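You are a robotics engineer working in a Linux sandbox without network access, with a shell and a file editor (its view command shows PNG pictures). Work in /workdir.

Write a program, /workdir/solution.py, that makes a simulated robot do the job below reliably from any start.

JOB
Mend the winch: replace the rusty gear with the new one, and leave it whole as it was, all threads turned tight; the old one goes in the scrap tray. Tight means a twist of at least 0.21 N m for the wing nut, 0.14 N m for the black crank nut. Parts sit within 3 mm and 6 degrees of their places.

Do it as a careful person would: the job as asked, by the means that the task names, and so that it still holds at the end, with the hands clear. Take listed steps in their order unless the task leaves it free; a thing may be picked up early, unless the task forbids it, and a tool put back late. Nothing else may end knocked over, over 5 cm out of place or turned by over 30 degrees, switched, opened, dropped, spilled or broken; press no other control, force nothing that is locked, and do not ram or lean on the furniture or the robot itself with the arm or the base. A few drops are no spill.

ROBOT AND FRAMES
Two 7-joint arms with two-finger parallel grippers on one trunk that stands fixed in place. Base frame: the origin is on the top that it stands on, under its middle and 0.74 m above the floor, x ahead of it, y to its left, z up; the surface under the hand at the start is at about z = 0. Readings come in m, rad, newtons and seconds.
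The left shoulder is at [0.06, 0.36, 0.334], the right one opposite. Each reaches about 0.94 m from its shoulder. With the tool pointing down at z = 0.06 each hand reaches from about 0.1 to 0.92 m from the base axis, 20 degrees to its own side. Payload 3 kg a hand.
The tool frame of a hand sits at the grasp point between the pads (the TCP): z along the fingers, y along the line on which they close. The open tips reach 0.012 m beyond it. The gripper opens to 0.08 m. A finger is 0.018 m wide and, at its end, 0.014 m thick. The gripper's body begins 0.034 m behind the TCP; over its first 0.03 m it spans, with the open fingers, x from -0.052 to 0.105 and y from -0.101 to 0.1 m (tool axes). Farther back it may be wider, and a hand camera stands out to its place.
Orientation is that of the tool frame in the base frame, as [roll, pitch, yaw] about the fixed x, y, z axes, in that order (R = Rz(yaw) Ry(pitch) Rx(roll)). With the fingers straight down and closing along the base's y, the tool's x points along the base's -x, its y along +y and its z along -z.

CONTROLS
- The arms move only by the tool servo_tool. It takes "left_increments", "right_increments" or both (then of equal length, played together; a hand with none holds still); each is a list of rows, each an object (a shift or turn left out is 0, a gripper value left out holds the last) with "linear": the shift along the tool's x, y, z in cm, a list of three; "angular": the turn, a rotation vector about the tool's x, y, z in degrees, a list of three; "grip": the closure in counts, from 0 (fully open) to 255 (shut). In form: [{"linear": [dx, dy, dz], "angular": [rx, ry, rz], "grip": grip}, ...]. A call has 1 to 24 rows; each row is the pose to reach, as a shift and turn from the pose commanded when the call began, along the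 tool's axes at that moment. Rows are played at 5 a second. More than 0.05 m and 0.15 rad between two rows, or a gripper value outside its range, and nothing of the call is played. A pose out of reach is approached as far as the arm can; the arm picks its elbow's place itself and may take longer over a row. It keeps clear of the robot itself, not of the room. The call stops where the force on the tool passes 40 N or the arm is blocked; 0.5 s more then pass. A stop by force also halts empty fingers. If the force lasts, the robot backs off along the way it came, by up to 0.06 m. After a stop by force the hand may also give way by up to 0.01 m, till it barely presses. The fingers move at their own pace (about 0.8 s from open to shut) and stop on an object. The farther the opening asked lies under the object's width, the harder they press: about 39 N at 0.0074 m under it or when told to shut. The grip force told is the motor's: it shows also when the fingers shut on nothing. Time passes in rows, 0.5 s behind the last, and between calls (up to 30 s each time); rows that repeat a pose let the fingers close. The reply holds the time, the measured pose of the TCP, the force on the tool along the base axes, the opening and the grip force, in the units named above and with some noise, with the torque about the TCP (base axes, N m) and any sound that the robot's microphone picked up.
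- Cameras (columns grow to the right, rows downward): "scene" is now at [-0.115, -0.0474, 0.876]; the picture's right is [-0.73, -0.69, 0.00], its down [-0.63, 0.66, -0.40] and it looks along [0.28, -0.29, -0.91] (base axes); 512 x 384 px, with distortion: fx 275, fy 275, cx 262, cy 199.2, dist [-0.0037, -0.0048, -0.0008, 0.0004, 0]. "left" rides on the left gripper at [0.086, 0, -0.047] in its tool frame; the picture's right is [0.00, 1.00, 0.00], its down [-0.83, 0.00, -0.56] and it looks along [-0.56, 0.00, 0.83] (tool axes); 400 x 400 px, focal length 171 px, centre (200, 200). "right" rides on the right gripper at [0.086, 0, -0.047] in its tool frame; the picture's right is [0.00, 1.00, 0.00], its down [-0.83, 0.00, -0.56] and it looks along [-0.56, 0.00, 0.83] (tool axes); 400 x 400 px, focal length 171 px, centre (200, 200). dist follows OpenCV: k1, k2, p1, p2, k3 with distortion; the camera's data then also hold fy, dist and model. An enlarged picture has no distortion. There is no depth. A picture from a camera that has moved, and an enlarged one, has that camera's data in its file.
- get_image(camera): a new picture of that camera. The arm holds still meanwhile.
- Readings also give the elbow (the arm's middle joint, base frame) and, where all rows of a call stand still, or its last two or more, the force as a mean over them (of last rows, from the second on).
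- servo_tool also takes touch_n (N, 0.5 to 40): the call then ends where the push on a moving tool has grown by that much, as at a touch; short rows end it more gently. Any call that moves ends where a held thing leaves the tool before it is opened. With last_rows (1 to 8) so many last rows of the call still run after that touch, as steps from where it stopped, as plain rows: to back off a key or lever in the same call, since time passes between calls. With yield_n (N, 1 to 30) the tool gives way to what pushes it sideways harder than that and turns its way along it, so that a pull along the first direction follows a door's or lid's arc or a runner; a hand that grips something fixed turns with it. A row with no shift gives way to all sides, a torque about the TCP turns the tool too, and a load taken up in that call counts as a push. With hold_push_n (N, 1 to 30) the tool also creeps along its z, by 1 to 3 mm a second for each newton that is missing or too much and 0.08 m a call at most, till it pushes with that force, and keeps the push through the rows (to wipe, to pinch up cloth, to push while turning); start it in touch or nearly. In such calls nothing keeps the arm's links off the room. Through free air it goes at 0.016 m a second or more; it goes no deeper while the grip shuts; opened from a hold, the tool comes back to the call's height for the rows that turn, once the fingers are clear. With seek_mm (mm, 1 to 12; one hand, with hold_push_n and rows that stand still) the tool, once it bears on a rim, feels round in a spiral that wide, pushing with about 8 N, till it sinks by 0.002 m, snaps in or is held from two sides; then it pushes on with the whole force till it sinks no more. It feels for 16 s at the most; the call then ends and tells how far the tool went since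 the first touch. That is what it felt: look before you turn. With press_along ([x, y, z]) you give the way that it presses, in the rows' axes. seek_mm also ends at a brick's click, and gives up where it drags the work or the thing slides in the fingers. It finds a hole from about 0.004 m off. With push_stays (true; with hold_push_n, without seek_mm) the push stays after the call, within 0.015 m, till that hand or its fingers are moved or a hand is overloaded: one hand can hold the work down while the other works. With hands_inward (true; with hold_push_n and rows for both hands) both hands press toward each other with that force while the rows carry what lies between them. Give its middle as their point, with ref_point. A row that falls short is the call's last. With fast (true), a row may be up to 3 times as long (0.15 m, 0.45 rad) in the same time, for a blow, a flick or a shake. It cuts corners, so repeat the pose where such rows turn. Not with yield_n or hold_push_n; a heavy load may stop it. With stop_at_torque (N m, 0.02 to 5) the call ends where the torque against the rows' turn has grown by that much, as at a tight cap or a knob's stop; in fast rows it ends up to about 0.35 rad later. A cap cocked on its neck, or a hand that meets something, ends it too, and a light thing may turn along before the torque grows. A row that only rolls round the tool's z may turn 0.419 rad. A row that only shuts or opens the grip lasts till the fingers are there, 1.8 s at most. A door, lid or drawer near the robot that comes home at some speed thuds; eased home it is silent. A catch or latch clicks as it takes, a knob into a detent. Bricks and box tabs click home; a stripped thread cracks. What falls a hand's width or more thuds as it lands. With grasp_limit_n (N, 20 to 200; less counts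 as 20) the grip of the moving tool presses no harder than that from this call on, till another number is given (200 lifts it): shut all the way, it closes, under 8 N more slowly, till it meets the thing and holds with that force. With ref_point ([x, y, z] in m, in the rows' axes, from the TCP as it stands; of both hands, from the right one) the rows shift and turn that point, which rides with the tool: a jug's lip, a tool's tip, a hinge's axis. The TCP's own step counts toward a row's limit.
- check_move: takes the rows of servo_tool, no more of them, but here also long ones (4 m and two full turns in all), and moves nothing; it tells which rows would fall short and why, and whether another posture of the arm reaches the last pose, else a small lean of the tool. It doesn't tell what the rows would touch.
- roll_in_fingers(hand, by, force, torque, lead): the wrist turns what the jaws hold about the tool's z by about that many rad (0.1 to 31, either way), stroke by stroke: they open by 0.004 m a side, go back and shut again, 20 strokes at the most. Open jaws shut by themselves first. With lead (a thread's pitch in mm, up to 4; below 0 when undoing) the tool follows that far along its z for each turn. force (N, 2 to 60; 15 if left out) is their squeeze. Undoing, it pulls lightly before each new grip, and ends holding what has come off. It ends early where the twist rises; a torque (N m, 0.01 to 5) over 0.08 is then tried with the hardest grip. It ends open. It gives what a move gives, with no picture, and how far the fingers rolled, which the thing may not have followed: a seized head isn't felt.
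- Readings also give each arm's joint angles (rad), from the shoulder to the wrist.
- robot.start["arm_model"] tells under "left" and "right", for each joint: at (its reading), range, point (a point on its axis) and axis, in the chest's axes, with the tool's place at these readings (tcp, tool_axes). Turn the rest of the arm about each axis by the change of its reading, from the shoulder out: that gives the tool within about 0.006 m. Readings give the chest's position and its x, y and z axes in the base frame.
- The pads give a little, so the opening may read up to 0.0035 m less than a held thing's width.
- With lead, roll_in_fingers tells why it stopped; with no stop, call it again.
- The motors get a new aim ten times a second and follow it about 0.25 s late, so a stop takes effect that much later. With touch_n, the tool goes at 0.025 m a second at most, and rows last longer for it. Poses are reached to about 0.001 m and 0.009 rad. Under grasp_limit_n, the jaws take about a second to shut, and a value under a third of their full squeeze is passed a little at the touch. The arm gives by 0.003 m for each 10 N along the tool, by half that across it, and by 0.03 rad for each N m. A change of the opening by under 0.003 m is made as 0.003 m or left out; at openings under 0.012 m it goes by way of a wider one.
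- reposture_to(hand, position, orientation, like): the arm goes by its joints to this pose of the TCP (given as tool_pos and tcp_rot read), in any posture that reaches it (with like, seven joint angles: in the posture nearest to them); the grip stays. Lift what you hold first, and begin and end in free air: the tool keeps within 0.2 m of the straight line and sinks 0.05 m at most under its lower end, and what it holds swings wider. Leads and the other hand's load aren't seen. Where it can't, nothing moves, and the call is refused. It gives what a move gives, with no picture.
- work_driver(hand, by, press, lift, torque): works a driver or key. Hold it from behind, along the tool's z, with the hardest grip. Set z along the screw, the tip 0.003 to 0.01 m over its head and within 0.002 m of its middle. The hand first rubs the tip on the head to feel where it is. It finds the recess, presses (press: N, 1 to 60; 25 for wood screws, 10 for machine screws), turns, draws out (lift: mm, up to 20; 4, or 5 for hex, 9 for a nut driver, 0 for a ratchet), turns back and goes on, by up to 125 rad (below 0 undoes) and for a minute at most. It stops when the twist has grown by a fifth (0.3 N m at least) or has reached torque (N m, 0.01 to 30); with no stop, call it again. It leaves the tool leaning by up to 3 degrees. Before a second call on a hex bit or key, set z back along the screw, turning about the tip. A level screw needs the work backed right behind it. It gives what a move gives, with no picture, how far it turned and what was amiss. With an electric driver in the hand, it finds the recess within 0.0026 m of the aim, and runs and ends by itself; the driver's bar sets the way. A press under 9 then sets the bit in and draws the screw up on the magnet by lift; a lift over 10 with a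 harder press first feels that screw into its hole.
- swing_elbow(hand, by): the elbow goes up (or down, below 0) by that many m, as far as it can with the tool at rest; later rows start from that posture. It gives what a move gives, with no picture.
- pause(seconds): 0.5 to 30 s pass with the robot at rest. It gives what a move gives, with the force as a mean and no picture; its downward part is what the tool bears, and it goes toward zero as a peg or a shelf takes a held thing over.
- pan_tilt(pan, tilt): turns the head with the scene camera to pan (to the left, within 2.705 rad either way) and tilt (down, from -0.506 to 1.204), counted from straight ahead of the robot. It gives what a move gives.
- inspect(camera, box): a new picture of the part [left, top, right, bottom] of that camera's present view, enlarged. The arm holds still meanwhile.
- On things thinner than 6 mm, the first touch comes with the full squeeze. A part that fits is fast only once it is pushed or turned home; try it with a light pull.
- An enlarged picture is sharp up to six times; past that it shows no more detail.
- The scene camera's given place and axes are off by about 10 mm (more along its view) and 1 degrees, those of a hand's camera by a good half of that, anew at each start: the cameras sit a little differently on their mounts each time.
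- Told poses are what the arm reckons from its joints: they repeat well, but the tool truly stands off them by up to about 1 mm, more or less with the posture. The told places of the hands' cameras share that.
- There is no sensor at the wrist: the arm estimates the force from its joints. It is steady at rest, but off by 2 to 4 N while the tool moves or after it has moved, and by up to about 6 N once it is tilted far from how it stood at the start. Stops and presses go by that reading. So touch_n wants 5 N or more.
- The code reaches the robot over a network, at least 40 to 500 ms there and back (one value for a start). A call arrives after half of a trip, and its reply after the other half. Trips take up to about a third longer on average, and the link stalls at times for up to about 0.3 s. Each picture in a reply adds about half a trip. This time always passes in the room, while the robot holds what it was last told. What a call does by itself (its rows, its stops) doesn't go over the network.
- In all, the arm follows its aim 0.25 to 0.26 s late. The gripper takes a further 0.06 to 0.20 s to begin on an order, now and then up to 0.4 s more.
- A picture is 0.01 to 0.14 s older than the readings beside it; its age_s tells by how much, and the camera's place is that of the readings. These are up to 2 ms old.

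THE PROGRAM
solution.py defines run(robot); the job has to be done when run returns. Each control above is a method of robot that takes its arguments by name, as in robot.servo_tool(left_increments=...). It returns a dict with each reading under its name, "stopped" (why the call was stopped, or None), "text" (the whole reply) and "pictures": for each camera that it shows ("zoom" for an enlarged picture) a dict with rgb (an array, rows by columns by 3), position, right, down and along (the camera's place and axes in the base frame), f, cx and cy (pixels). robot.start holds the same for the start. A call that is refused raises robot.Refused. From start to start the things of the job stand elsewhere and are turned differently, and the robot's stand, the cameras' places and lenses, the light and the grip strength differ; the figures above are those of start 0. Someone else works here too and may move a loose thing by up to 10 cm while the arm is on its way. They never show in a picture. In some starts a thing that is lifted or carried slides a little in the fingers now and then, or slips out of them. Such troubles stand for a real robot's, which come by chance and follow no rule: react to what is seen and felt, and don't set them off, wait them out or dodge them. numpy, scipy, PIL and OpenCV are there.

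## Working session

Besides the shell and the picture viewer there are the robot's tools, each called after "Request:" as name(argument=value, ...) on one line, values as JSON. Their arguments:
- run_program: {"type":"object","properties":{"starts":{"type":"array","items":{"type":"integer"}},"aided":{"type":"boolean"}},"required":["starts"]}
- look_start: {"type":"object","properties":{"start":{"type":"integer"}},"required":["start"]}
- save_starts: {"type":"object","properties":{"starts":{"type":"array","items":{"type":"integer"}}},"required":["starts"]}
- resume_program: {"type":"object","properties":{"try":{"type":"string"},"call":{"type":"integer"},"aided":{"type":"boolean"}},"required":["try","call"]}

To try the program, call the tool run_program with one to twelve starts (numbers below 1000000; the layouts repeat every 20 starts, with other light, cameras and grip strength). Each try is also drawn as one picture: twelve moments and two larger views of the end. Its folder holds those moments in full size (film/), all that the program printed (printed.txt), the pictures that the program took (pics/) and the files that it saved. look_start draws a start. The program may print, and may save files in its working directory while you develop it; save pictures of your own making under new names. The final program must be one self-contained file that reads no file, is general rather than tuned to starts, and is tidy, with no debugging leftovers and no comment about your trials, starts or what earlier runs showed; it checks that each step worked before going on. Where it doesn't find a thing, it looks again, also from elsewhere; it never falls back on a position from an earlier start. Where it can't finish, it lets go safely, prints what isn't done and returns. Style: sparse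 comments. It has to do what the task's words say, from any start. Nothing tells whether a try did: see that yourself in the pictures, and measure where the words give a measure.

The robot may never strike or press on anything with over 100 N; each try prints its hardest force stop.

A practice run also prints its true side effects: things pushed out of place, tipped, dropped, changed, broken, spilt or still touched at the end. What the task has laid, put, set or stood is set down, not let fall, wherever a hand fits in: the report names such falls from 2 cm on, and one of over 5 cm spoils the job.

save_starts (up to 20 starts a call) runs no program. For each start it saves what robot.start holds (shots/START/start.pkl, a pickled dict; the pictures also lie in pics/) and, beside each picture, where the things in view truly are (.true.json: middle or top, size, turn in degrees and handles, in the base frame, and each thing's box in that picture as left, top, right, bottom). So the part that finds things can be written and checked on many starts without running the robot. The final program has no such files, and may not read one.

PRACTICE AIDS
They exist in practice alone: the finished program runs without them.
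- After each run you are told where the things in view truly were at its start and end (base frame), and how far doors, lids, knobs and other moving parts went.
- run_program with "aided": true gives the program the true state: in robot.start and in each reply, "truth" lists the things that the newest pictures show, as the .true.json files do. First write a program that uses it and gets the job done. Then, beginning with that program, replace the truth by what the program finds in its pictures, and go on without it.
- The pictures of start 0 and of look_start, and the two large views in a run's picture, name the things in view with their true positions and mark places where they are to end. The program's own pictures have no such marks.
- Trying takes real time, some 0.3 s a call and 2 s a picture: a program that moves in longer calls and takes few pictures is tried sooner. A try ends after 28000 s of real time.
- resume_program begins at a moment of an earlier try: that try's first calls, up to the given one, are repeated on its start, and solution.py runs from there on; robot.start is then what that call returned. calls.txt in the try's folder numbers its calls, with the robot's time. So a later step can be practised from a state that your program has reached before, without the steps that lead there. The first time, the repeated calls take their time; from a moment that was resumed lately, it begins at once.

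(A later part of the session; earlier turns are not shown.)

```bash
cd /workdir && cat src/10_geometry.py src/20_shapes.py src/30_vision.py src/35_colour.py
```

```text
import contextlib
import itertools
import math

import cv2
import numpy as np
from scipy.optimize import least_squares
from scipy.spatial.transform import Rotation

PI = math.pi
X, Y, Z = np.eye(3)


def wrap(a, period=2 * PI):
    return (a + period / 2) % period - period / 2


def norm(v):
    return float(np.linalg.norm(v))


def unit(v):
    return v / (np.linalg.norm(v, axis=-1, keepdims=True) + 1e-12)


def turn(vector):
    return Rotation.from_rotvec(vector).as_matrix()


def turn_vector(R):
    return Rotation.from_matrix(R).as_rotvec()


def pose(p=(0, 0, 0), R=None):
    T = np.eye(4)
    T[:3, 3] = p
    if R is not None:
        T[:3, :3] = R
    return T


def level(p, yaw=0.0):
    return pose(p, turn(yaw * Z))


def inverse(T):
    return pose(-T[:3, :3].T @ T[:3, 3], T[:3, :3].T)


def apply(T, points):
    return np.asarray(points, float) @ T[:3, :3].T + T[:3, 3]


def moved(T, shift):
    return pose(T[:3, 3] + shift, T[:3, :3])


def heading(T):
    return math.atan2(T[1, 0] - T[0, 1], T[0, 0] + T[1, 1])


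def lean(T):
    return math.acos(np.clip(T[2, 2], -1, 1))


def circle(count):
    a = (np.arange(count) + 0.5) * 2 * PI / count
    return np.c_[np.cos(a), np.sin(a), np.zeros(count)]


class Shape:
    """Edge samples, round walls and convex solids of a rigid thing, in metres."""

    def __init__(self, spacing=0.002, roughness=0.00025):
        self.spacing, self.roughness = spacing, roughness
        self.edges = np.zeros((0, 4, 3))  # point, tangent, normals of the two faces
        self.blunt = np.zeros(0, bool)  # such edges show only in the outline
        self.walls, self.solids = [], []

    def edge(self, points, tangent, first, second):
        block = np.stack(np.broadcast_arrays(points, tangent, first, second), 1)
        self.edges = np.concatenate([self.edges, block])
        self.blunt = np.r_[self.blunt, np.zeros(len(block), bool)]
        return self

    def rounded(self):
        self.blunt[:] = True
        return self

    def line(self, a, b, first, second):
        count = max(1, int(norm(b - a) / self.spacing + 0.3))
        steps = (np.arange(count)[:, None] + 0.5) / count
        return self.edge(a + steps * (b - a), unit(b - a), first, second)

    def ring(self, x, y, radius, z, face=Z, outer=False):
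        out = circle(max(12, int(2 * PI * radius / self.spacing)))
        return self.edge([x, y, z] + radius * out, np.cross(Z, out), face, out if outer else face)

    def outline(self, corners, z, face=Z):
        corners = np.c_[corners, np.full(len(corners), z)]
        for a, b in zip(corners, np.roll(corners, -1, 0)):
            self.line(a, b, face, face)
        return self

    def prism(self, corners, low, high, edges='top foot sides'):
        corners = np.c_[corners, np.zeros(len(corners))]
        nexts = np.roll(corners, -1, 0)
        outs = unit(np.cross(nexts - corners, Z))
        for a, b, out, before in zip(corners, nexts, outs, np.roll(outs, 1, 0)):
            if 'top' in edges:
                self.line(a + high * Z, b + high * Z, Z, out)
            if 'foot' in edges:
                self.line(a + low * Z, b + low * Z, -Z, out)
            if 'sides' in edges:
                self.line(a + low * Z, a + high * Z, before, out)
        planes = np.r_[np.c_[outs, -(outs * corners).sum(1)], [[0, 0, 1, -high], [0, 0, -1, low]]]
        self.solids.append((planes, np.r_[corners + low * Z, corners + high * Z]))
        return self

    def box(self, x0, x1, y0, y1, low, high, edges='top foot sides'):
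        return self.prism(np.array([[x0, y0], [x1, y0], [x1, y1], [x0, y1]]), low, high, edges)

    def cylinder(self, x, y, radius, low, high, edges='top foot sides'):
        if 'top' in edges:
            self.ring(x, y, radius, high, Z, True)
        if 'foot' in edges:
            self.ring(x, y, radius, low, -Z, True)
        if 'sides' in edges:
            self.walls.append((np.array([x, y, low]), np.array([x, y, high]), radius))
        return self.prism([x, y] + radius * circle(16)[:, :2], low, high, '')

    def add(self, other, T=np.eye(4)):
        edges = other.edges @ T[:3, :3].T
        edges[:, 0] += T[:3, 3]
        self.edges, self.blunt = np.concatenate([self.edges, edges]), np.r_[self.blunt, other.blunt]
        self.walls += [(apply(T, a), apply(T, b), radius) for a, b, radius in other.walls]
        self.solids += [(planes @ inverse(T), apply(T, hull)) for planes, hull in other.solids]
        return self

    def corners(self):
        return np.concatenate([hull for _, hull in self.solids])

    def hides(self, points, eye):
        hidden = np.zeros(len(points), bool)
        for planes, _ in self.solids:
            start = points @ planes[:, :3].T + planes[:, 3] + 0.0003
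            slope = planes[:, :3] @ eye + planes[:, 3] + 0.0003 - start
            cross = -start / np.where(abs(slope) < 1e-12, 1e-12, slope)
            enter = np.where(slope < 0, cross, 0).max(1).clip(0)
            leave = np.where(slope >= 0, cross, 1).min(1).clip(None, 1)
            hidden |= enter < leave
        return hidden

    def seen_from(self, eye):
        """Points and tangents of the edges and outlines that are visible from eye."""
        sight = unit(eye - self.edges[:, 0])
        facing = np.einsum('ni,nki->nk', sight, self.edges[:, 2:]) > 0.03
        found = [self.edges[facing.any(1) & ~(self.blunt & facing.all(1)), :2]]
        for a, b, radius in self.walls:
            axis = unit(b - a)
            across = eye - a - axis * (axis @ (eye - a))
            if norm(across) > 2 * radius:
                c = radius / norm(across)
                count = max(1, int(norm(b - a) / self.spacing + 0.3))
                middle = a + (np.arange(count)[:, None] + 0.5) / count * (b - a) + radius * c * unit(across)
                side = radius * math.sqrt(1 - c * c) * np.cross(axis, unit(across))
                found += [np.stack(np.broadcast_arrays(middle + s * side, axis), 1) for s in (-1, 1)]
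        found = np.concatenate(found)
        found = found[~self.hides(found[:, 0], eye)]
        return found[:, 0], found[:, 1]


# The winch's axes: x from the drum to the spindle, y toward the crank's handle, z up.
STUD, SPINDLE, DRUM, PIN_TOP = 0.076, 0.029, -0.025, 0.109
UPRIGHT = pose(R=np.array([X, Z, -Y]).T)
SIDEWAYS = pose(R=np.array([Y, Z, X]).T)


def hexagon(flat):
    return circle(6)[:, :2] * flat / math.cos(PI / 6)


def frame_shape():
    s = Shape(0.003).box(-0.0952, 0.0952, -0.0501, 0.0501, 0.0068, 0.0092).rounded().box(-0.094, 0.094, -0.049, 0.049, 0, 0.007, '')
    s.spacing = 0.002
    for x in (-STUD, STUD):
        s.cylinder(x, 0, 0.007, 0.009, 0.054, 'top sides').cylinder(x, 0, 0.0029, 0.054, 0.066, 'sides')
    s.cylinder(DRUM, 0, 0.041, 0.012, 0.024, '').cylinder(DRUM, 0, 0.034, 0.024, 0.0521, 'top')
    s.cylinder(SPINDLE, 0, 0.009, 0.009, 0.012, 'top').cylinder(SPINDLE, 0, 0.0044, 0.012, 0.1, 'sides')
    return s.cylinder(SPINDLE, 0, 0.004, 0.1, 0.109, 'sides')


def plate_shape():
    s = Shape().box(-0.092, 0.092, -0.023, 0.023, 0, 0.004)
    s.box(-0.0498, 0.0498, 0.0234, 0.0258, 0, 0.0116).box(-0.0498, 0.0498, -0.0258, -0.0234, 0, 0.0116)
    for x, radius in ((-STUD, 0.0033), (STUD, 0.0033), (DRUM, 0.0049), (SPINDLE, 0.0117)):
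        s.ring(x, 0, radius, 0.004).ring(x, 0, radius, 0, -Z)
    return s


def gear_shape():
    s = Shape(0.0015).cylinder(0, 0, 0.0135, 0, 0.012, '').cylinder(0, 0, 0.011, 0.012, 0.0715)
    s.prism(hexagon(0.0085), 0.0715, 0.087, 'top sides')
    return s.ring(0, 0, 0.005, 0.087).ring(0, 0, 0.005, 0, -Z)


def knob_shape():
    s = Shape(0.0015, 0.0005).cylinder(0, 0, 0.0148, 0, 0.0148, 'foot sides')
    return s.ring(0, 0, 0.0133, 0.016).ring(0, 0, 0.004, 0, -Z)


def crank_shape():
    s = Shape(0.0015).box(-0.0089, 0.0089, 0.012, 0.085, 0.003, 0.004, 'top foot').rounded()
    s.cylinder(0, 0, 0.0155, 0, 0.016).outline(hexagon(0.0087), 0.016).outline(hexagon(0.0087), 0, -Z)
    return s.cylinder(0, 0.075, 0.0102, 0.01, 0.046, 'sides')


def wing_shape():
    s = Shape(0.001).cylinder(0, 0, 0.0075, 0, 0.01).ring(0, 0, 0.0033, 0.01).ring(0, 0, 0.0033, 0, -Z)
    profile = np.array([[7.5, 3.3], [16, 9.3], [16.5, 17], [14.8, 18.7], [10.3, 18.8], [6.2, 10]]) / 1000
    blade = Shape(0.001).prism(profile, -0.0016, 0.0016, 'top foot')
    return s.add(blade, UPRIGHT).add(blade, level(0 * Z, PI) @ UPRIGHT)


def tray_shape():
    arcs = circle(12)[:, :2]
    outer, inner = (np.sign(arcs) * [0.0635, 0.0482] + radius * arcs for radius in (0.0119, 0.0099))
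    s = Shape(0.004, 0.001).prism(outer, 0.003, 0.0345, 'top foot').rounded().outline(inner, 0.0345)
    s.solids.clear()
    for x, y in ((-0.075, -0.06), (0.073, 0.058)):
        s.box(x, x + 0.002, -0.054, 0.054, 0, 0.0345, '').box(-0.069, 0.069, y, y + 0.002, 0, 0.0345, '')
    return s.prism(outer, 0, 0.004, '')


def finger_shape(width):
    """The clear edges of both fingers in the tool's axes; lengths in mm from the pad's face."""
    lines = (((9, 1, 10.1), (9, 13, 10.1)), ((9, 9.5, -4), (9, 9.5, 9)), ((9, 14.35, -4), (9, 14.35, 9)),
             ((-9, 1, -4.75), (-9, 7, -4.75)), ((-9, 0.25, -4.5), (-9, 0.25, 1)), ((-8, 8, -5.5), (8, 8, -5.5)),
             ((9, 15.9, -5.5), (9, 23.6, -17.5)), ((-9, 8, -5.5), (-9, 15.7, -17.5)))
    blocks = (((0.3, -4.7), (14.3, -4.7), (14.3, 10), (0.3, 10)), ((20, -34), (26.5, -34), (26.5, -22), (15.8, -5.5), (8.1, -5.5)))
    s = Shape(0.001)
    for side in (-1, 1):
        for ends in lines:
            a, b = (np.array(ends) / 1000 + width / 2 * Y - 0.0008 * Z) * [1, side, 1]
            s.line(a, b, X, X)
        for corners in blocks:
            corners = (np.array(corners) / 1000 + [width / 2, -0.0005]) * [side, 1]
            s.add(Shape().prism(corners[::side], -0.009, 0.009, ''), SIDEWAYS)
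    return s.box(-0.052, 0.052, -0.1, 0.1, -0.036, -0.034, '')


def sample(image, uv):
    """Bilinear values of image at an (n, k, 2) array of pixel places."""
    uv = (uv - 0.5).astype(np.float32)
    return cv2.remap(image, uv[..., 0], uv[..., 1], cv2.INTER_LINEAR, borderMode=cv2.BORDER_REPLICATE)


class Mount:
    """Where a hand's camera sits on its tool: as told, and the measured correction."""

    def __init__(self, told):
        self.told, self.error = told, np.zeros(6)

    def true(self):
        return self.told @ pose(self.error[:3], turn(self.error[3:]))


def camera_pose(picture):
    axes = np.c_[picture['right'], picture['down'], picture['along']]
    return pose(picture['position'], Rotation.from_matrix(axes).as_matrix())


class View:
    """A picture with its camera; for a hand's camera also the tool's pose and its fingers."""

    def __init__(self, picture, mount=None, width=None, place=None):
        self.rgb = np.ascontiguousarray(picture['rgb'][:, :, :3])
        self.image = cv2.GaussianBlur(self.rgb.astype(np.float32), (0, 0), 0.8)
        self.size = np.array(self.rgb.shape[1::-1])
        self.f, self.centre = picture['f'], np.array([picture['cx'], picture['cy']])
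        self.mount, self.told, self.fingers, self.maps = mount, camera_pose(picture), None, {}
        if mount:
            self.tool = self.told @ inverse(mount.told)
            if place is not None:
                self.tool[:3, 3] = place
            if width is not None:
                self.fingers = finger_shape(width)

    def camera(self):
        return self.tool @ self.mount.true() if self.mount else self.told

    def project(self, points):
        c = apply(inverse(self.camera()), points)
        return self.f * c[..., :2] / np.maximum(c[..., 2:], 1e-3) + self.centre

    def on_level(self, uv, z):
        T = self.camera()
        rays = np.concatenate([(uv - self.centre) / self.f, np.ones(uv.shape[:-1] + (1,))], -1) @ T[:3, :3].T
        return T[:3, 3] + rays * ((z - T[2, 3]) / np.minimum(rays[..., 2:], -1e-3))

    def inside(self, uv, margin=3):
        return ((uv > margin) & (uv < self.size - margin)).all(-1)

    def visible(self, shape, T, others=()):
        """Visible edge points of a shape (its own axes), with their pixels and normals."""
        eye = self.camera()[:3, 3]
        points, tangents = shape.seen_from(apply(inverse(T), eye))
        world = apply(T, points)
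        uv = self.project(world)
        along = self.project(apply(T, points + 1e-4 * tangents)) - uv
        keep = self.inside(uv)
        if self.fingers and shape is not self.fingers:
            others = list(others) + [(self.fingers, self.tool)]
        for other, at in others:
            keep &= ~other.hides(apply(inverse(at), world), apply(inverse(at), eye))
        return points[keep], uv[keep], unit(along[keep])[:, ::-1] * [1, -1]

    def edges(self, uv, normals, reach):
        """The clearest edge near each pixel along its normal: offset and contrast."""
        steps = np.arange(-math.ceil(reach) - 1.5, math.ceil(reach) + 1.6, 0.5)
        line = uv[:, None] + steps[:, None] * normals[:, None]
        along = (normals[:, ::-1] * [1, -1])[:, None]
        values = sum(sample(self.image, line + k * along) for k in (-1.5, 0, 1.5)) / 3
        slope = np.linalg.norm(values[:, 4:] - values[:, :-4], axis=2)
        steps, rows = steps[2:-2], np.arange(len(uv))
        contrast = slope / (values[:, 2:-2].mean(2) + 30)
        peak = (slope[:, 1:-1] >= slope[:, :-2]) & (slope[:, 1:-1] > slope[:, 2:])
        merit = peak * np.sqrt(contrast[:, 1:-1].clip(0, 0.5)) * np.exp(-0.7 * (steps[1:-1] / reach) ** 2)
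        best = merit.argmax(1) + 1
        a, b, c = (slope[rows, best + k] for k in (-1, 0, 1))
        offset = steps[best] + (0.25 * (a - c) / np.minimum(a - 2 * b + c, -1e-6)).clip(-0.5, 0.5)
        return offset, contrast[rows, best] * peak[rows, best - 1]

    def ridges(self, radius):
        """Edge strength for eight directions of the normal, spread by radius pixels."""
        radius = max(1, round(radius))
        if radius not in self.maps:
            gx, gy = (cv2.Sobel(self.image, cv2.CV_32F, k, 1 - k) / 4 for k in (1, 0))
            light = self.image.mean(2) + 30
            slopes = [np.linalg.norm(math.cos(k * PI / 8) * gx + math.sin(k * PI / 8) * gy, axis=2) / light for k in range(8)]
            disc = cv2.getStructuringElement(cv2.MORPH_ELLIPSE, (2 * radius - 1,) * 2)
            strengths = [np.sqrt(((slopes[k] - 1.5 * slopes[k - 4] - 0.03) / 0.2).clip(0, 1)) for k in range(8)]
            maps = np.stack([cv2.GaussianBlur(cv2.dilate(s, disc), (0, 0), 0.3 + radius / 2) for s in strengths])
            maps[:, [0, -1]] = maps[:, :, [0, -1]] = 0
            self.maps[radius] = maps
        return self.maps[radius]

    def scale(self, point):
        """Pixels a metre at that point."""
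        return self.f / max(0.03, apply(inverse(self.camera()), point)[2])

    def cover(self, shape, T):
        """Mask of the pixels that the shape fills."""
        mask = np.zeros(self.rgb.shape[:2], np.uint8)
        for _, hull in shape.solids:
            corners = self.project(apply(T, hull)).clip(-5000, 5000)
            cv2.fillConvexPoly(mask, cv2.convexHull(corners.astype(np.int32)), 1)
        return mask > 0


def grid(span, step, axes=(X, Y)):
    ticks = np.arange(-round(span / step), round(span / step) + 1) * step
    return np.stack(np.meshgrid(*[ticks] * len(axes)), -1).reshape(-1, len(axes)) @ np.array(axes)


def search(views, shape, poses, shifts, step, others=()):
    """Each pose at its best shift, as (score, pose), the best first."""
    ranked = []
    for T in poses:
        total, count = np.zeros(len(shifts)), 1e-9
        for view in views:
            points, _, normals = view.visible(shape, T, others)
            if len(points) < 10:
                continue
            few = np.linspace(0, len(points) - 1, min(len(points), 200)).astype(int)
            bins = np.round(np.arctan2(normals[few, 1], normals[few, 0]) * 8 / PI).astype(int) % 8
            back = inverse(view.camera())
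            c = (apply(back @ T, points[few]) + (shifts @ back[:3, :3].T)[:, None]).astype(np.float32)
            u, v = ((view.f * c[..., k] / c[..., 2] + view.centre[k]).clip(0, view.size[k] - 1).astype(int) for k in (0, 1))
            total += view.ridges(0.7 * step * view.scale(T[:3, 3]))[bins, v, u].sum(1)
            count += len(few)
        best = total.argmax()
        ranked.append((total[best] / count, moved(T, shifts[best])))
    return sorted(ranked, key=lambda entry: -entry[0])


def edge_rows(view, shape, T, reach, others):
    """Pixel misfits of the edges, their weights, and their slopes by the pose and by the mount."""
    points, uv, normals = view.visible(shape, T, others)
    if not len(points):
        return np.zeros(0), np.zeros(0), np.zeros((0, 6)), np.zeros((0, 6))
    slack = max(1.0, view.scale(T[:3, 3]) * shape.roughness)
    offset, contrast = view.edges(uv, normals, reach * slack)
    camera, arms = view.camera(), points @ T[:3, :3].T
    c = apply(inverse(camera), arms + T[:3, 3])
    pull = view.f / c[:, 2:] * np.c_[normals, -(normals * c[:, :2]).sum(1) / c[:, 2]] / slack
    outer = pull @ camera[:3, :3].T
    trust = ((contrast - 0.03) / 0.1).clip(0, 1)
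    return offset / slack, trust, np.c_[outer, np.cross(arms, outer)], -np.c_[pull, np.cross(c, pull)]


def support(views, shape, T, others=()):
    """The share of the shape's edges that the pictures show in place, each direction counting alike."""
    rows = [edge_rows(view, shape, T, 1.5, others) for view in views]
    miss, trust, slopes, _ = (np.concatenate(column) for column in zip(*rows))
    ways = unit(slopes[:, :2])
    weights = 1 / (((ways @ ways.T) ** 8).sum(1) + 10)
    return weights @ (trust * np.exp(-(miss / 1.2) ** 2)) / max(weights.sum(), 1.5)


def fit(views, shape, T, spread, others=(), prior=None, axes=np.eye(3), mount=None, reaches=(5, 3, 2, 1.5, 1.5)):
    """Refines a pose on the edges; spread is its play about prior (shifts and turns along axes).
    With mount, that is corrected too, with the fingers as a second witness."""
    prior = T if prior is None else prior
    frame = np.kron(np.eye(2), axes)
    stiffness = np.zeros((12, 12))
    stiffness[:6, :6] = frame @ np.diag(np.array(spread, float) ** -2) @ frame.T
    stiffness[6:, 6:] = np.diag(np.repeat([0.01, 0.015], 3) ** -2 if mount else np.full(6, 1e18))
    for reach in reaches:
        rows = [edge_rows(view, shape, T, reach, others) for view in views] if shape else []
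        for view in views if mount else ():
            miss, trust, by_pose, by_mount = edge_rows(view, view.fingers, view.tool, reach, ())
            rows.append((miss, trust, 0 * by_pose, by_mount))
        miss, trust, by_pose, by_mount = (np.concatenate(column) for column in zip(*rows))
        slopes = np.c_[by_pose, by_mount]
        if not mount:
            trust = trust / math.sqrt(1 + trust.sum() / 4)  # neighbouring edges err alike
        off = np.r_[T[:3, 3] - prior[:3, 3], turn_vector(T[:3, :3] @ prior[:3, :3].T), mount.error if mount else np.zeros(6)]
        step = np.zeros(12)
        for _ in range(6):
            weighted = slopes.T * (trust / (1 + ((miss - slopes @ step) / (0.35 * reach)) ** 2) ** 2 / 2)
            step = np.linalg.solve(weighted @ slopes + stiffness, weighted @ miss - stiffness @ off)
        T = pose(T[:3, 3] + step[:3], turn(step[3:6]) @ T[:3, :3])
        if mount:
            mount.error = mount.error + step[6:]
    return T


def turned(T, angles, axis=Z):
    return [pose(T[:3, 3], turn(a * axis) @ T[:3, :3]) for a in angles]


def match(views, shape, poses, shifts, step, spread, others=(), axes=np.eye(3), tries=3):
    """The best supported pose near any of the poses, and its support."""
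    fits = [fit(views, shape, T, spread, others, axes=axes) for _, T in search(views, shape, poses, shifts, step, others)[:tries]]
    return max(((T, support(views, shape, T, others)) for T in fits), key=lambda entry: entry[1])


def sight_fingers(views):
    """Corrects a mount by the fingers alone, starting from the picture that shows them best."""
    mount, found = views[0].mount, []
    for view in views:
        mount.error = np.zeros(6)
        axes = view.camera()[:3, :3]
        for span, step in ((0.009, 0.0015), (0.002, 0.0005)):
            shifts = grid(span, step, axes.T * [[1.5], [1.5], [3]])
            T = search([view], view.fingers, [view.tool], shifts, 1.5 * step)[0][1]
            mount.error[:3] -= axes.T @ (T[:3, 3] - view.tool[:3, 3])
        fit([view], None, np.eye(4), np.ones(6), mount=mount)
        found.append((sum(support([each], each.fingers, each.tool) for each in views), mount.error))
    mount.error = max(found, key=lambda entry: entry[0])[1]
    fit(views, None, np.eye(4), np.ones(6), mount=mount, reaches=(2, 1.5))


def reconcile(views, shape, poses):
    """Corrects a mount until its pictures agree on one pose, given the pose that each shows."""
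    mount, corners, T = views[0].mount, shape.corners()[::12], poses[0]
    tips = [apply(view.tool, fingertips(0.04)) for view in views]

    def pixels(poses):
        return np.concatenate([np.r_[view.project(apply(T, corners)), view.project(p) / 2] for view, T, p in zip(views, poses, tips)])

    def misfit(x):
        mount.error = x[:6]
        return (pixels([T @ pose(x[6:9], turn(x[9:]))] * len(views)) - seen).ravel()

    seen = pixels(poses)
    x = least_squares(misfit, np.r_[mount.error, np.zeros(6)], x_scale=1e-3).x
    mount.error = x[:6]
    return fit(views, shape, T @ pose(x[6:9], turn(x[9:])), np.full(6, 0.01), mount=mount, reaches=(3, 2, 1.5, 1.5))


def colours(view):
    """Masks of the colours that matter, judged against the bench's wood."""
    logs = np.log(view.image + 8)
    red, blue, light = logs[..., 0] - logs[..., 1], logs[..., 2] - logs[..., 1], logs.mean(2)
    woody = (abs(red - 0.2) < 0.12) & (abs(blue + 0.37) < 0.16)
    usual = [np.median(c[woody]) for c in (red, blue, light)] if woody.mean() > 0.03 else (0.2, -0.37, 4.6)
    red, blue, light = red - usual[0], blue - usual[1], light - usual[2]
    pale = (abs(red + 0.17) < 0.12) & (blue > 0.17) & (blue < 0.56)
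    return {'wood': (abs(red) < 0.08) & (abs(blue - 0.01) < 0.15),
            'blue': (red < -0.26) & (blue > 0.56),
            'gold': blue < -0.33,
            'red': (red > 0.38) & (blue > -0.15),
            'rust': (red > 0.12) & (blue > -0.05) & (light < -0.2),
            'black': (red < 0.05) & (blue > 0.1) & (blue < 0.6) & (light < -0.45),
            'steel': pale & (light > -0.45)}


def blobs(view, colour, z, least, most):
    """The pixels in the middle of the patches of a colour, largest first, whose area (m2) at height z is in that range."""
    mask = cv2.morphologyEx(colours(view)[colour].astype(np.uint8), cv2.MORPH_CLOSE, np.ones((5, 5), np.uint8))
    _, _, stats, middles = cv2.connectedComponentsWithStats(mask)
    found = []
    for pixels, uv in sorted(zip(stats[1:, cv2.CC_STAT_AREA], middles[1:] + 0.5), key=lambda patch: -patch[0]):
        point = view.on_level(uv, z)
        if pixels > 5 and least < pixels / view.scale(point) ** 2 < most and -0.05 < point[0] < 0.7 and abs(point[1]) < 0.8:
            found.append(uv)
    return found


def colour_share(view, colour, shape, T):
    mask = view.cover(shape, T)
    return colours(view)[colour][mask].sum() / max(mask.sum(), 1)


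class Bench:
    """A map of the bench from above. What isn't seen as bare wood is taken to rise steeply."""
    CELL, ORIGIN = 0.005, np.array([-0.15, -1.0])

    def __init__(self):
        x, y = np.meshgrid(np.arange(-0.15, 0.8, self.CELL), np.arange(-1.0, 1.0, self.CELL), indexing='ij')
        self.cells = np.stack([x, y, 0 * x], -1)
        self.bare = np.zeros(x.shape, bool)

    def learn(self, *views):
        for view in views:
            uv = view.project(self.cells)
            wood = sample(colours(view)['wood'].astype(np.float32), uv.clip(-10, 2000)) > 0.5
            near = self.distance(view.camera()[:3, 3]) < 0.55
            self.bare |= cv2.morphologyEx((wood & near & view.inside(uv)).astype(np.uint8), cv2.MORPH_OPEN, np.ones((3, 3), np.uint8)) > 0

    def is_bare(self, point):
        return self.bare[self.distance(point) < 0.05].mean() > 0.8

    def distance(self, point):
        return np.linalg.norm(self.cells[..., :2] - point[:2], axis=2)

    def index(self, points):
        cells = np.round((points[..., :2] - self.ORIGIN) / self.CELL).astype(np.int32)
        return cells.clip(0, np.array(self.bare.shape, np.int32) - 1)

    def footprint(self, points, margin=0.0):
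        mask = cv2.fillConvexPoly(np.zeros(self.bare.shape, np.uint8), cv2.convexHull(self.index(points)[:, ::-1].copy()), 1)
        return self.widened(mask, margin) > 0

    def widened(self, field, margin):
        return cv2.dilate(field, cv2.getStructuringElement(cv2.MORPH_ELLIPSE, (2 * round(margin / self.CELL) + 1,) * 2))

    def strange(self):
        return cv2.morphologyEx((~self.bare).astype(np.uint8), cv2.MORPH_OPEN, np.ones((4, 4), np.uint8))

    def back(self):
        return np.flatnonzero(self.bare.sum(1) > 60).max(initial=0)

    def elbow_room(self):
        """How far each place is from the unknown things before the robot, and from what may lie along the back edge."""
        clutter = self.strange() * (self.cells[..., 0] > 0.2)
        clutter[max(self.back() - 20, 0):] = 1
        return cv2.distanceTransform(1 - clutter, cv2.DIST_L2, 5) * self.CELL

    def heights(self, things, margin):
        strange = self.strange()
        depth = cv2.dilate(cv2.distanceTransform(strange, cv2.DIST_L2, 5).clip(0, 100), np.ones((1, 25), np.uint8))
        behind = np.cumsum(strange * (self.cells[..., 0] > 0.2), 0)  # a thing may lean back over bare wood
        field = (self.CELL * np.maximum(2 * depth * strange, 2.8 * behind) - 0.0005).clip(None, 0.27).astype(np.float32)
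        rear = np.maximum.accumulate(strange * (self.cells[..., 0] > self.cells[self.back(), 0, 0] - 0.15))
        field = np.maximum(field, np.where(cv2.dilate(rear, np.ones((1, 41), np.uint8)), 0.2, -1), dtype=np.float32)  # thin spouts overhang
        field[self.back() + 1:] = 0.27  # a wall may rise behind the bench
        for shape, T in things:
            for _, hull in shape.solids:
                points = apply(T, hull)
                field[self.footprint(points) & (field < points[:, 2].max())] = points[:, 2].max()
        return self.widened(field, margin)

    def overlap(self, field, poses, points):
        """How deep the points reach into the field at each of the poses."""
        world = points @ poses[:, :3, :3].transpose(0, 2, 1) + poses[:, None, :3, 3]
        cells = self.index(world)
        return (field[cells[..., 0], cells[..., 1]] - world[..., 2]).max(1)
```

```bash
cd /workdir && cat src/40_arm.py src/50_things.py
```

```text
FLIP = pose(R=np.diag([-1.0, 1.0, -1.0]))
HIGH = 0.33  # the fingers pass over everything on the bench
WRIST = 2.0  # how far the wrist is turned from its middle, rad
TILTS = 0, 0.33, -0.33, 0.6, -0.55, 0.85, -0.8, 1.05
# Points on the hand's underside in the tool's axes: its bar, the pieces before and behind that, the camera and the wrist.
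BODY = np.array([[x, y, z] for xs, half, z in ((np.linspace(-0.022, 0.022, 5), 0.1, -0.031), ((-0.033, 0.033), 0.1, -0.075),
                                               ((-0.053, -0.038), 0.04, -0.042), ((0.05,), 0.025, -0.065), ((0.07, 0.088, 0.106), 0.025, -0.048))
                 for x in xs for y in np.linspace(-half, half, round(half / 0.00625) + 1)]
                + [*0.065 * circle(12) - 0.13 * Z, *0.075 * circle(12) - 0.2 * Z, *0.075 * circle(12) - 0.28 * Z])


class Setback(Exception):
    """A step went wrong in a way that a new look and try may mend."""


class Stuck(Exception):
    """The job can't go on."""


def hand(p, yaw):
    return level(p, yaw) @ FLIP


def leaning(yaw, tilt, shallow):
    """The hand leaning on the origin, its tips as low as if it stood upright; if shallow, they don't reach past the origin as far."""
    sine = math.sin(tilt)
    return hand(0 * Z, yaw) @ pose([-0.012 * sine * abs(sine) * shallow, 0, 0.012 * (1 - math.cos(tilt)) - 0.009 * abs(sine)], turn(tilt * Y))


def hand_yaw(T):
    return np.arctan2(-T[..., 1, 0] - T[..., 0, 1], T[..., 1, 1] - T[..., 0, 0])


def fingertips(width):
    return np.array([[x, side * (width / 2 + y), z] for x in (-0.009, 0.009) for side in (-1, 1)
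                     for y, z in ((0, 0.012), (0.014, 0.012), (0.025, -0.018))])


class Arm:
    def __init__(self, robot, side):
        self.robot, self.side = robot, side
        self.sign = 1 if side == 'right' else -1
        self.shoulder = np.array(robot.start['arm_model'][side]['point'][0]) * [1, 1, 0]
        self.read(robot.start)
        self.goal = self.at
        picture = robot.start['pictures'][side]
        self.mount = Mount(inverse(self.at) @ camera_pose(picture))
        self.lens = picture['f'], picture['cx']
        self.home = self.station(0.34, -0.15)
        self.held, self.held_width = None, 0.0  # the part in the fingers
        self.bumps = 0

    def read(self, reply):
        def get(name):
            return np.array(reply['%s_%s' % (self.side, name)], float)

        self.at = pose(get('tool_pos'), Rotation.from_euler('xyz', get('tcp_rot')).as_matrix())
        self.force, self.twist = get('ft_force'), get('wrist_torque')[2]
        self.width, self.joints = float(get('width')), get('joint angles')
        return reply

    def radius(self, p):
        return np.linalg.norm((p - self.shoulder)[..., :2], axis=-1)

    def bearing(self, p):
        return np.arctan2(p[..., 1] - self.shoulder[1], p[..., 0] - self.shoulder[0])

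    def inward(self, T):
        return self.sign * self.bearing(T[:3, 3])

    def around(self, radius, bearing, z):
        return self.shoulder + [radius * math.cos(bearing), radius * math.sin(bearing), z]

    def middle(self, p):
        """The yaw at which the wrist is in the middle of its range."""
        return self.bearing(p) + self.sign * PI / 4

    def wrist(self, T):
        return wrap(hand_yaw(T) - self.middle(T[..., :3, 3]))

    def over(self, p, wrist=0.0):
        return hand(p, self.middle(p) + wrist)

    def station(self, radius, inward):
        return self.over(self.around(radius, self.sign * inward, HIGH))

    def crowding(self, p):
        """How far (m) places lie outside the zone in which this hand works with ease."""
        other = np.linalg.norm((p - self.shoulder * [1, -1, 0])[..., :2], axis=-1)
        gaps = 0.31 - self.radius(p), self.radius(p) - 0.74, 0.265 - other, 0.2 - np.linalg.norm(p[..., :2], axis=-1)
        return np.maximum(gaps, 0).sum(0)

    def strain(self, T):
        """How hard poses are for the arm. A leaning hand bends the wrist, and rolls it if it leans aside."""
        p, way = T[..., :3, 3], T[..., :3, 2]
        out = unit((p - self.shoulder) * [1, 1, 0])
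        bend = 1.85 * (self.radius(p) - 0.33) + 3 * (p[..., 2] - 0.03) - 1.6 * (way * out).sum(-1)
        aside = np.cross(out, way)[..., 2]
        wrist = abs(self.wrist(T) + 0.7 * np.arctan2(aside, np.maximum(bend, 0.2)))
        return self.crowding(p - 0.2 * way) + 0.2 * np.maximum(wrist - WRIST, 0) + 0.15 * np.maximum(0.6 * abs(aside) - bend - 0.2, 0)

    def rows(self, poses, widths=None):
        rows, last = [], np.zeros(3)
        for k, T in enumerate(poses):
            step = inverse(self.goal) @ T
            vector = turn_vector(step[:3, :3])
            if norm(last) > 2 and vector @ last < 0:
                vector = vector - 2 * PI * unit(vector)
            last = vector
            rows.append({'linear': (step[:3, 3] * 100).tolist(), 'angular': np.degrees(vector).tolist()})
            if widths and widths.get(k) is not None:
                rows[-1]['grip'] = int(round(np.clip(255 * (1 - widths[k] / 0.08), 0, 255)))
        return {self.side + '_increments': rows}

    def reaches(self, poses):
        return 'fall short' not in self.robot.check_move(**self.rows(poses))['text']

    def play(self, poses, widths=None, **options):
        """One call of up to 24 poses; widths maps a row to the opening asked there. Tells why it stopped."""
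        start = self.goal
        stopped = self.read(self.robot.servo_tool(**self.rows(poses, widths), **options))['stopped']
        self.goal = self.at if stopped else poses[-1]
        if stopped and "row's line" in stopped:
            way = unit(poses[-1][:3, 3] - start[:3, 3])
            self.goal = moved(poses[-1], way * (way @ (self.at[:3, 3] - poses[-1][:3, 3])))
        if self.held and self.width < 0.4 * self.held_width:
            part, self.held = self.held, None
            part.pose, part.lost = self.at @ part.in_hand, True
            raise Setback('the %s slipped out of the fingers' % part.name)
        return stopped

    def line(self, start, end, count=40):
        """Poses on a straight way that keeps off the shoulder and never winds the wrist past its stops."""
        a, b = start[:3, 3], end[:3, 3]
        wrists = [self.wrist(T) for T in (start, end)]
        leans = [turn_vector(hand(0 * Z, hand_yaw(T))[:3, :3].T @ T[:3, :3]) for T in (start, end)]
        length, poses = norm((b - a)[:2]), []
        for t in np.linspace(0, 1, count + 1):
            p = a + t * (b - a)
            nearest = min(self.radius(a) + t * length / 2, self.radius(b) + (1 - t) * length / 2, 0.32)
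            p = self.around(max(self.radius(p), nearest), self.bearing(p), p[2])
            poses.append(self.over(p, wrists[0] + t * (wrists[1] - wrists[0])) @ pose(R=turn(leans[0] + t * (leans[1] - leans[0]))))
        return np.array(poses)

    def follow(self, poses, step=0.03, swing=0.13, width=None, **options):
        """Plays a way, cut into rows of that length; tells why it stopped."""
        poses = [self.goal] + list(poses)
        moves = [(b[:3, 3] - a[:3, 3], turn_vector(b[:3, :3] @ a[:3, :3].T)) for a, b in zip(poses, poses[1:])]
        cost = np.cumsum([0] + [max(norm(shift) / step, norm(vector) / swing, 1e-6) for shift, vector in moves])
        count, rows = math.ceil(cost[-1]), []
        for place in np.interp(np.arange(1, count + 1) / count * cost[-1], cost, range(len(cost))):
            k = min(int(place), len(moves) - 1)
            shift, vector = ((place - k) * part for part in moves[k])
            rows.append(pose(poses[k][:3, 3] + shift, turn(vector) @ poses[k][:3, :3]))
        for k in range(0, count, 24):
            stopped = self.play(rows[k:k + 24], {0: width}, **options)
            if stopped:
                return stopped
        return None

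    def miss(self, target):
        off = inverse(target) @ self.at
        return max(norm(off[:3, 3]), 0.08 * norm(turn_vector(off[:3, :3])))

    def resting(self):
        return self.miss(self.home) < 0.02

    def run_through(self, poses, within=0.003, **options):
        """A way through free air that has to arrive; else the hand goes back."""
        start = self.goal
        if self.follow(poses, **options):
            self.bumps += 1
            raise (Setback if self.bumps < 5 else Stuck)('the %s arm met something on its way' % self.side)
        for _ in range(2):
            if within < self.miss(poses[-1]) < 0.03:
                self.goal = self.at
                self.follow(poses[-1:])
        if self.miss(poses[-1]) > max(within, 0.003):
            self.goal = self.at
            self.follow([start, *poses[:np.argmin([self.miss(T) for T in poses])]][::-1])
            self.goal = self.at
            raise Setback('the %s arm fell short' % self.side)

    def move(self, target, within=0.003, **options):
        self.run_through(self.line(self.goal, target), within, **options)

    def rise(self, z):
        if self.goal[2, 3] < z - 0.01:
            self.straighten()
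        if self.goal[2, 3] < z - 0.001:
            self.run_through([moved(self.goal, (z - self.goal[2, 3]) * Z)], 0.01)

    def retreat(self, z):
        """Goes up as far toward that height as the arm can, and sets the hand upright there."""
        self.straighten()
        p = np.r_[self.goal[:2, 3], z]
        self.follow([pose(p, self.goal[:3, :3])])
        self.goal = self.at
        self.move(self.over(p, self.wrist(self.at)), 0.01)

    def lower(self, target, force=6):
        """Goes slowly down until the push grows by force; tells how far over the target it ended."""
        self.goal = moved(self.goal, (self.at - self.goal)[2, 3] * Z)
        if not self.follow([moved(target, max((self.goal - target)[2, 3] - 0.003, 0) * Z), target], 0.0035, touch_n=force):
            self.goal = moved(target, (self.at - target)[:3, 3] * [1, 1, 0])  # a slow descent shows the aim's drift
        return (self.at - target)[2, 3]

    def pull(self, height, force):
        """Goes slowly up; tells whether nothing held the hand back."""
        target = moved(self.goal, height * Z)
        return not self.follow([target], 0.005, touch_n=force) and self.force[2] > -force

    def jaws(self, width):
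        self.play([self.goal], {0: width})

    def grips(self, width):
        """Tells whether the shut fingers have something of up to that width between them."""
        self.held_width = self.width
        return 0.001 < self.width < width + 0.0035

    def let_go(self, gap):
        part, self.held = self.held, None
        if part:
            part.pose = self.at @ part.in_hand
        self.jaws(self.width + gap)

    def rest(self):
        self.read(self.robot.pause(seconds=0.5))

    def swing(self, by):
        self.read(self.robot.swing_elbow(hand=self.side, by=by))

    def straighten(self):
        """Brings an elbow that has drifted sideways back up; a shoulder at its stop is eased off it first."""
        if abs(math.sin(self.joints[1]) * math.sin(self.joints[2])) > 0.18 and not self.twisted():
            if abs(self.joints[0]) > 2.8:
                self.follow([moved(self.goal, 0.004 * unit((self.goal[:3, 3] - self.shoulder) * [1, 1, 0]))])
            self.swing(0.2)

    def twisted(self):
        """Tells whether the shoulder has wound half round, which swings the elbow wide on the way outward."""
        return abs(self.joints[2]) > 1.7

    def look(self, points=None, margin=0.01):
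        """A picture from the hand, enlarged round the points."""
        self.rest()
        if points is None:
            return View(self.robot.get_image(camera=self.side)['pictures'][self.side], self.mount, self.width, self.at[:3, 3])
        f, half = self.lens
        c = apply(inverse(self.at @ self.mount.true()), points)
        depth = np.maximum(c[:, 2:], 0.03)
        uv, pad = f * c[:, :2] / depth + half, f * margin / depth
        low, high = (uv - pad).min(0).clip(0, 2 * half), (uv + pad).max(0).clip(0, 2 * half)
        size = int(np.clip((high - low).max(), half / 3, 2 * half))
        corner = ((low + high - size) / 2).clip(0, 2 * half - size).astype(int)
        reply = self.robot.inspect(camera=self.side, box=corner.tolist() + (corner + size).tolist())
        return View(reply['pictures']['zoom'], self.mount, self.width, self.at[:3, 3])


# How freely a pose may be fitted: three shifts (m) and three turns (rad).
ON_BENCH = 0.005, 0.005, 0.0003, 0.003, 0.003, 0.2
FALLEN = 0.005, 0.005, 0.001, 0.15, 0.15, 0.2
PROPPED = 0.005, 0.005, 0.005, 0.3, 0.3, 0.3
ON_PIN = 0.0005, 0.0005, 0.002, 0.035, 0.035, 0.3
IN_HAND = 0.001, 0.0005, 0.001, 0.005, 0.02, 0.01
SLID = 0.002, 0.0005, 0.004, 0.01, 0.1, 0.02
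THREAD = 12 * PI  # the length of the winch's threads
GAP = 0.014  # by how much the fingers open wider than what they take


class Thing:
    """Something that the job needs; period is the turn after which it looks the same."""
    SEEN = 0.47  # the least support in a picture, if it is where it is thought to be

    def __init__(self, name, shape, colour, period):
        self.name, self.shape, self.colour, self.period = name, shape, colour, period
        self.pose, self.lost, self.falls = None, False, ()

    def corners(self):
        return apply(self.pose, self.shape.corners())

    def outline(self):
        return np.concatenate([self.shape.corners(), self.shape.edges[::5, 0]])

    def extent(self):
        return norm(np.ptp(self.shape.corners(), axis=0)) / 2

    def turns(self, span, step=0.003):
        """Turns about z to try within that span, each moving the thing's rim by step."""
        step /= np.linalg.norm(self.shape.corners()[:, :2], axis=1).max()
        return grid(min(span, self.period / 2), step, ([1],))[:, 0]

    def resting(self, R):
        """The pose in which the thing lies on the origin with that orientation, and the height of its middle."""
        corners = self.shape.corners() @ R.T
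        low, high = corners.min(0), corners.max(0)
        return pose(-np.r_[(low + high)[:2] / 2, low[2]], R), (high - low)[2] / 2


class Part(Thing):
    """A thing that the fingers take at grip, with the hand at one of the yaws; falls are the turns that lay it over."""

    def __init__(self, name, shape, colour, period, seat, grip, yaws, falls=(), waist=0.0, lever=0.01, sag=0.0, deeper=0.0, spares=()):
        super().__init__(name, shape, colour, period)
        self.seat, self.grip, self.yaws = pose(seat), np.array(grip), np.radians(yaws)
        self.falls, self.waist = falls, waist  # fallen over, it is held at its waist
        self.lever = lever  # how far from its axis it has to fit
        self.sag = pose(R=turn(-sag * X))  # how it hangs on its seat
        self.deeper = deeper  # how much lower a leaning hand has to take it
        self.spares = spares  # where else it may be taken, only to be moved
        self.in_hand = None

    def fallen(self):
        return self.pose is not None and lean(self.pose) > 0.4

    def toppling(self):
        """The level axis about which the part has fallen over."""
        across = self.pose[:3, 0 if abs(self.pose[2, 2]) > 0.9 or self.period != 2 * PI else 1] * [1, 1, 0]
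        return unit(across * (1 if np.cross(Z, self.pose[:3, 2]) @ across >= 0 else -1))

    def level_at(self, point):
        """A level frame in which the fingers take a point of the part."""
        if not self.fallen():
            return pose(point)
        p, axis = apply(self.pose, point), self.toppling()
        p[2] = max(p[2], self.corners()[:, 2].min() + 0.013)
        return inverse(self.pose) @ level(p, math.atan2(-axis[0], axis[1]))

    def holds(self, freedom=0):
        """Poses of the tool on the part that serve to fit it or stand it up; with freedom 1 or 2, ever odder ones, only to move it."""
        points, ways = [self.grip - bool(freedom) * self.deeper * Z], [(yaw, 0) for yaw in self.yaws]
        if self.fallen():
            points, ways = [self.waist * Z], [(0, 0.78), (PI, -0.5)]
        if freedom == 1:
            ways = itertools.product(self.yaws if len(self.yaws) > 2 and not self.fallen() else np.arange(4) * PI / 2, TILTS[:5])
        if freedom == 2:
            points, ways = points + list(np.array(self.spares)), itertools.product(np.arange(12) * PI / 6, TILTS)
        holds = [self.level_at(point) @ leaning(yaw, tilt, freedom > 0) for point, (yaw, tilt) in itertools.product(points, ways)]
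        return [hold @ pose(self.fallen() * np.mean(self.sides(hold)) * Y) for hold in holds
                if apply(inverse(hold), self.shape.corners())[:, 2].min() > -0.03 and 0 < self.span(hold) < 0.06]

    def stances(self, freedom=0):
        """How it may be set down: upright, or, if it has fallen over, as nearly so as the hand gets it."""
        if not self.fallen():
            return [np.eye(4)]
        angles = [0] if freedom else np.minimum(lean(self.pose) - np.array([0, 0.25, 0.5]), [1.6, 1.35, 1.1])
        return [self.resting(turn(-angle * self.toppling()) @ self.pose[:3, :3])[0] for angle in angles]

    def sides(self, hold):
        """Where along their way the pads meet the part."""
        ticks = np.arange(-0.05, 0.05, 0.0004)
        points = apply(hold, grid(0.009, 0.003, (X, Z))[:, None] + 0.002 * Z + ticks[:, None] * Y)
        inside = sum((points @ planes[:, :3].T + planes[:, 3] < 0).all(2).any(0) for planes, _ in self.shape.solids)
        return ticks[inside > 0][[0, -1]] if inside.any() else np.zeros(2)

    def span(self, hold):
        return np.ptp(self.sides(hold))


class Nut(Part):
    """A threaded part. Open fingers drive wings after some play, and rise by hop to turn back over them."""

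    def __init__(self, *part, pitch, tight, play=0.0, hop=0.0, **more):
        super().__init__(*part, **more)
        self.pitch, self.tight, self.play, self.hop = pitch, tight, play, hop
        self.width = self.span(hand(self.grip, 0))
        self.opening = self.width + 0.011
        self.driving = self.opening if play else 0.0
        self.undone = 0.0  # rad from its tight place

    def height(self, turned=0.0):
        return np.clip(self.undone + turned, 0, THREAD) * self.pitch / (2 * PI)


def gear(name, colour):
    return Part(name, gear_shape(), colour, PI / 3, (SPINDLE, 0, 0.012), (0, 0, 0.085), range(30, 360, 60), [1.6 * X], 0.062,
                spares=[(0, 0, 0.078)])


def wing_nut(x):
    falls = [turn_vector(UPRIGHT[:3, :3] @ turn(roll * Z)) for roll in (-0.35, 0, 0.35)] + [2.1 * X, PI * X]
    return Nut('wing nut', wing_shape(), 'steel', PI, (x, 0, 0.058), (0, 0, 0.024), (0, 180), falls, 0.012,
               pitch=0.001, tight=0.21, play=0.5, hop=0.01, deeper=0.0095)


def black_nut():
    return Nut('black nut', knob_shape(), 'black', 0, (SPINDLE, 0, 0.1), (0, 0, 0.0155), range(0, 360, 30), [1.57 * X, PI * X], 0.01,
               pitch=0.00125, tight=0.14)


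def crank():
    return Part('crank', crank_shape(), 'steel', 2 * PI, (SPINDLE, 0, 0.0835), (0, 0, 0.0185), (0, 180),
                np.outer([-1.57, -1.0, -0.5, 0.5, 1.0, 1.57], Y), 0.02, sag=0.052, spares=[(0, 0.045, 0.008), (0, 0.075, 0.034)])


def cover_plate():
    return Part('cover plate', plate_shape(), 'blue', 2 * PI, (0, 0, 0.054), (-0.03, 0, 0.0155), (0, 180),
                [0.25 * Y, -0.25 * Y, PI * X, (PI - 0.25) * Y, (0.25 - PI) * Y], lever=STUD, spares=[(0.03, 0, 0.0155)])


class Winch(Part):
    """The frame with the parts that are on it. Whole, it is held by the cover plate, leaning away from the crank."""
    SEEN = 0.41
    AXLE = -0.09 * X  # led by its other end, it turns about this point

    def __init__(self, parts):
        super().__init__('winch', frame_shape(), 'blue', 2 * PI, (0, 0, 0), (0, 0, 0), ())
        self.frame, self.fitted = self.shape, {}
        for part in parts:
            self.take(part, part.seat)

    def take(self, part, seat):
        self.fitted[part], part.pose, part.lost = seat, None, False
        self.rebuild()

    def give_up(self, part):
        part.pose = self.pose @ self.fitted.pop(part)
        self.rebuild()

    def rebuild(self):
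        self.shape = Shape().add(self.frame)
        for part, seat in self.fitted.items():
            self.shape.add(part.shape, seat @ part.sag)

    def covers(self, point):
        return (abs(apply(inverse(self.pose), point)[:2]) < [0.095, 0.05]).all()

    def holds(self, freedom=0):
        return [pose([x, 0, z], turn(tilt * Y)) @ hand(0 * Z, yaw)
                for x, z, tilt, yaw in ((-0.04, 0.068, -0.2, 0), (-0.04, 0.068, -0.35, PI), (0.083, 0.059, 0.5, PI), (0.083, 0.059, 0.6, 0))]

    def bends(self, places, hold):
        """The turns before and after the straight way to each place. Held at its end, it only runs lengthwise."""
        steps = inverse(self.pose) @ places
        shifts = steps[:, :3, :3] @ self.AXLE + steps[:, :3, 3] - self.AXLE
        first = wrap(np.arctan2(shifts[:, 1], shifts[:, 0]), PI) * (np.linalg.norm(shifts, axis=1) > 0.01) * (hold[0, 3] > 0)
        return first, np.arctan2(steps[:, 1, 0], steps[:, 0, 0]) - first

    def effort(self, places, hold):
        return abs(np.array(self.bends(places, hold))).sum(0) * (0.1 if hold[0, 3] > 0 else 1)

    def sweep(self, place, hold):
        (first,), (second,) = self.bends(place[None], hold)
        a, b = apply(self.pose, self.AXLE), apply(place, self.AXLE)
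        ticks = np.linspace(0, 3, 25)
        shares, angles = np.interp(ticks, range(4), [0, 0, 1, 1]), np.interp(ticks, range(4), [0, first, first, first + second])
        return np.array([level(a + share * (b - a), heading(self.pose) + angle) @ pose(-self.AXLE) for share, angle in zip(shares, angles)])
```

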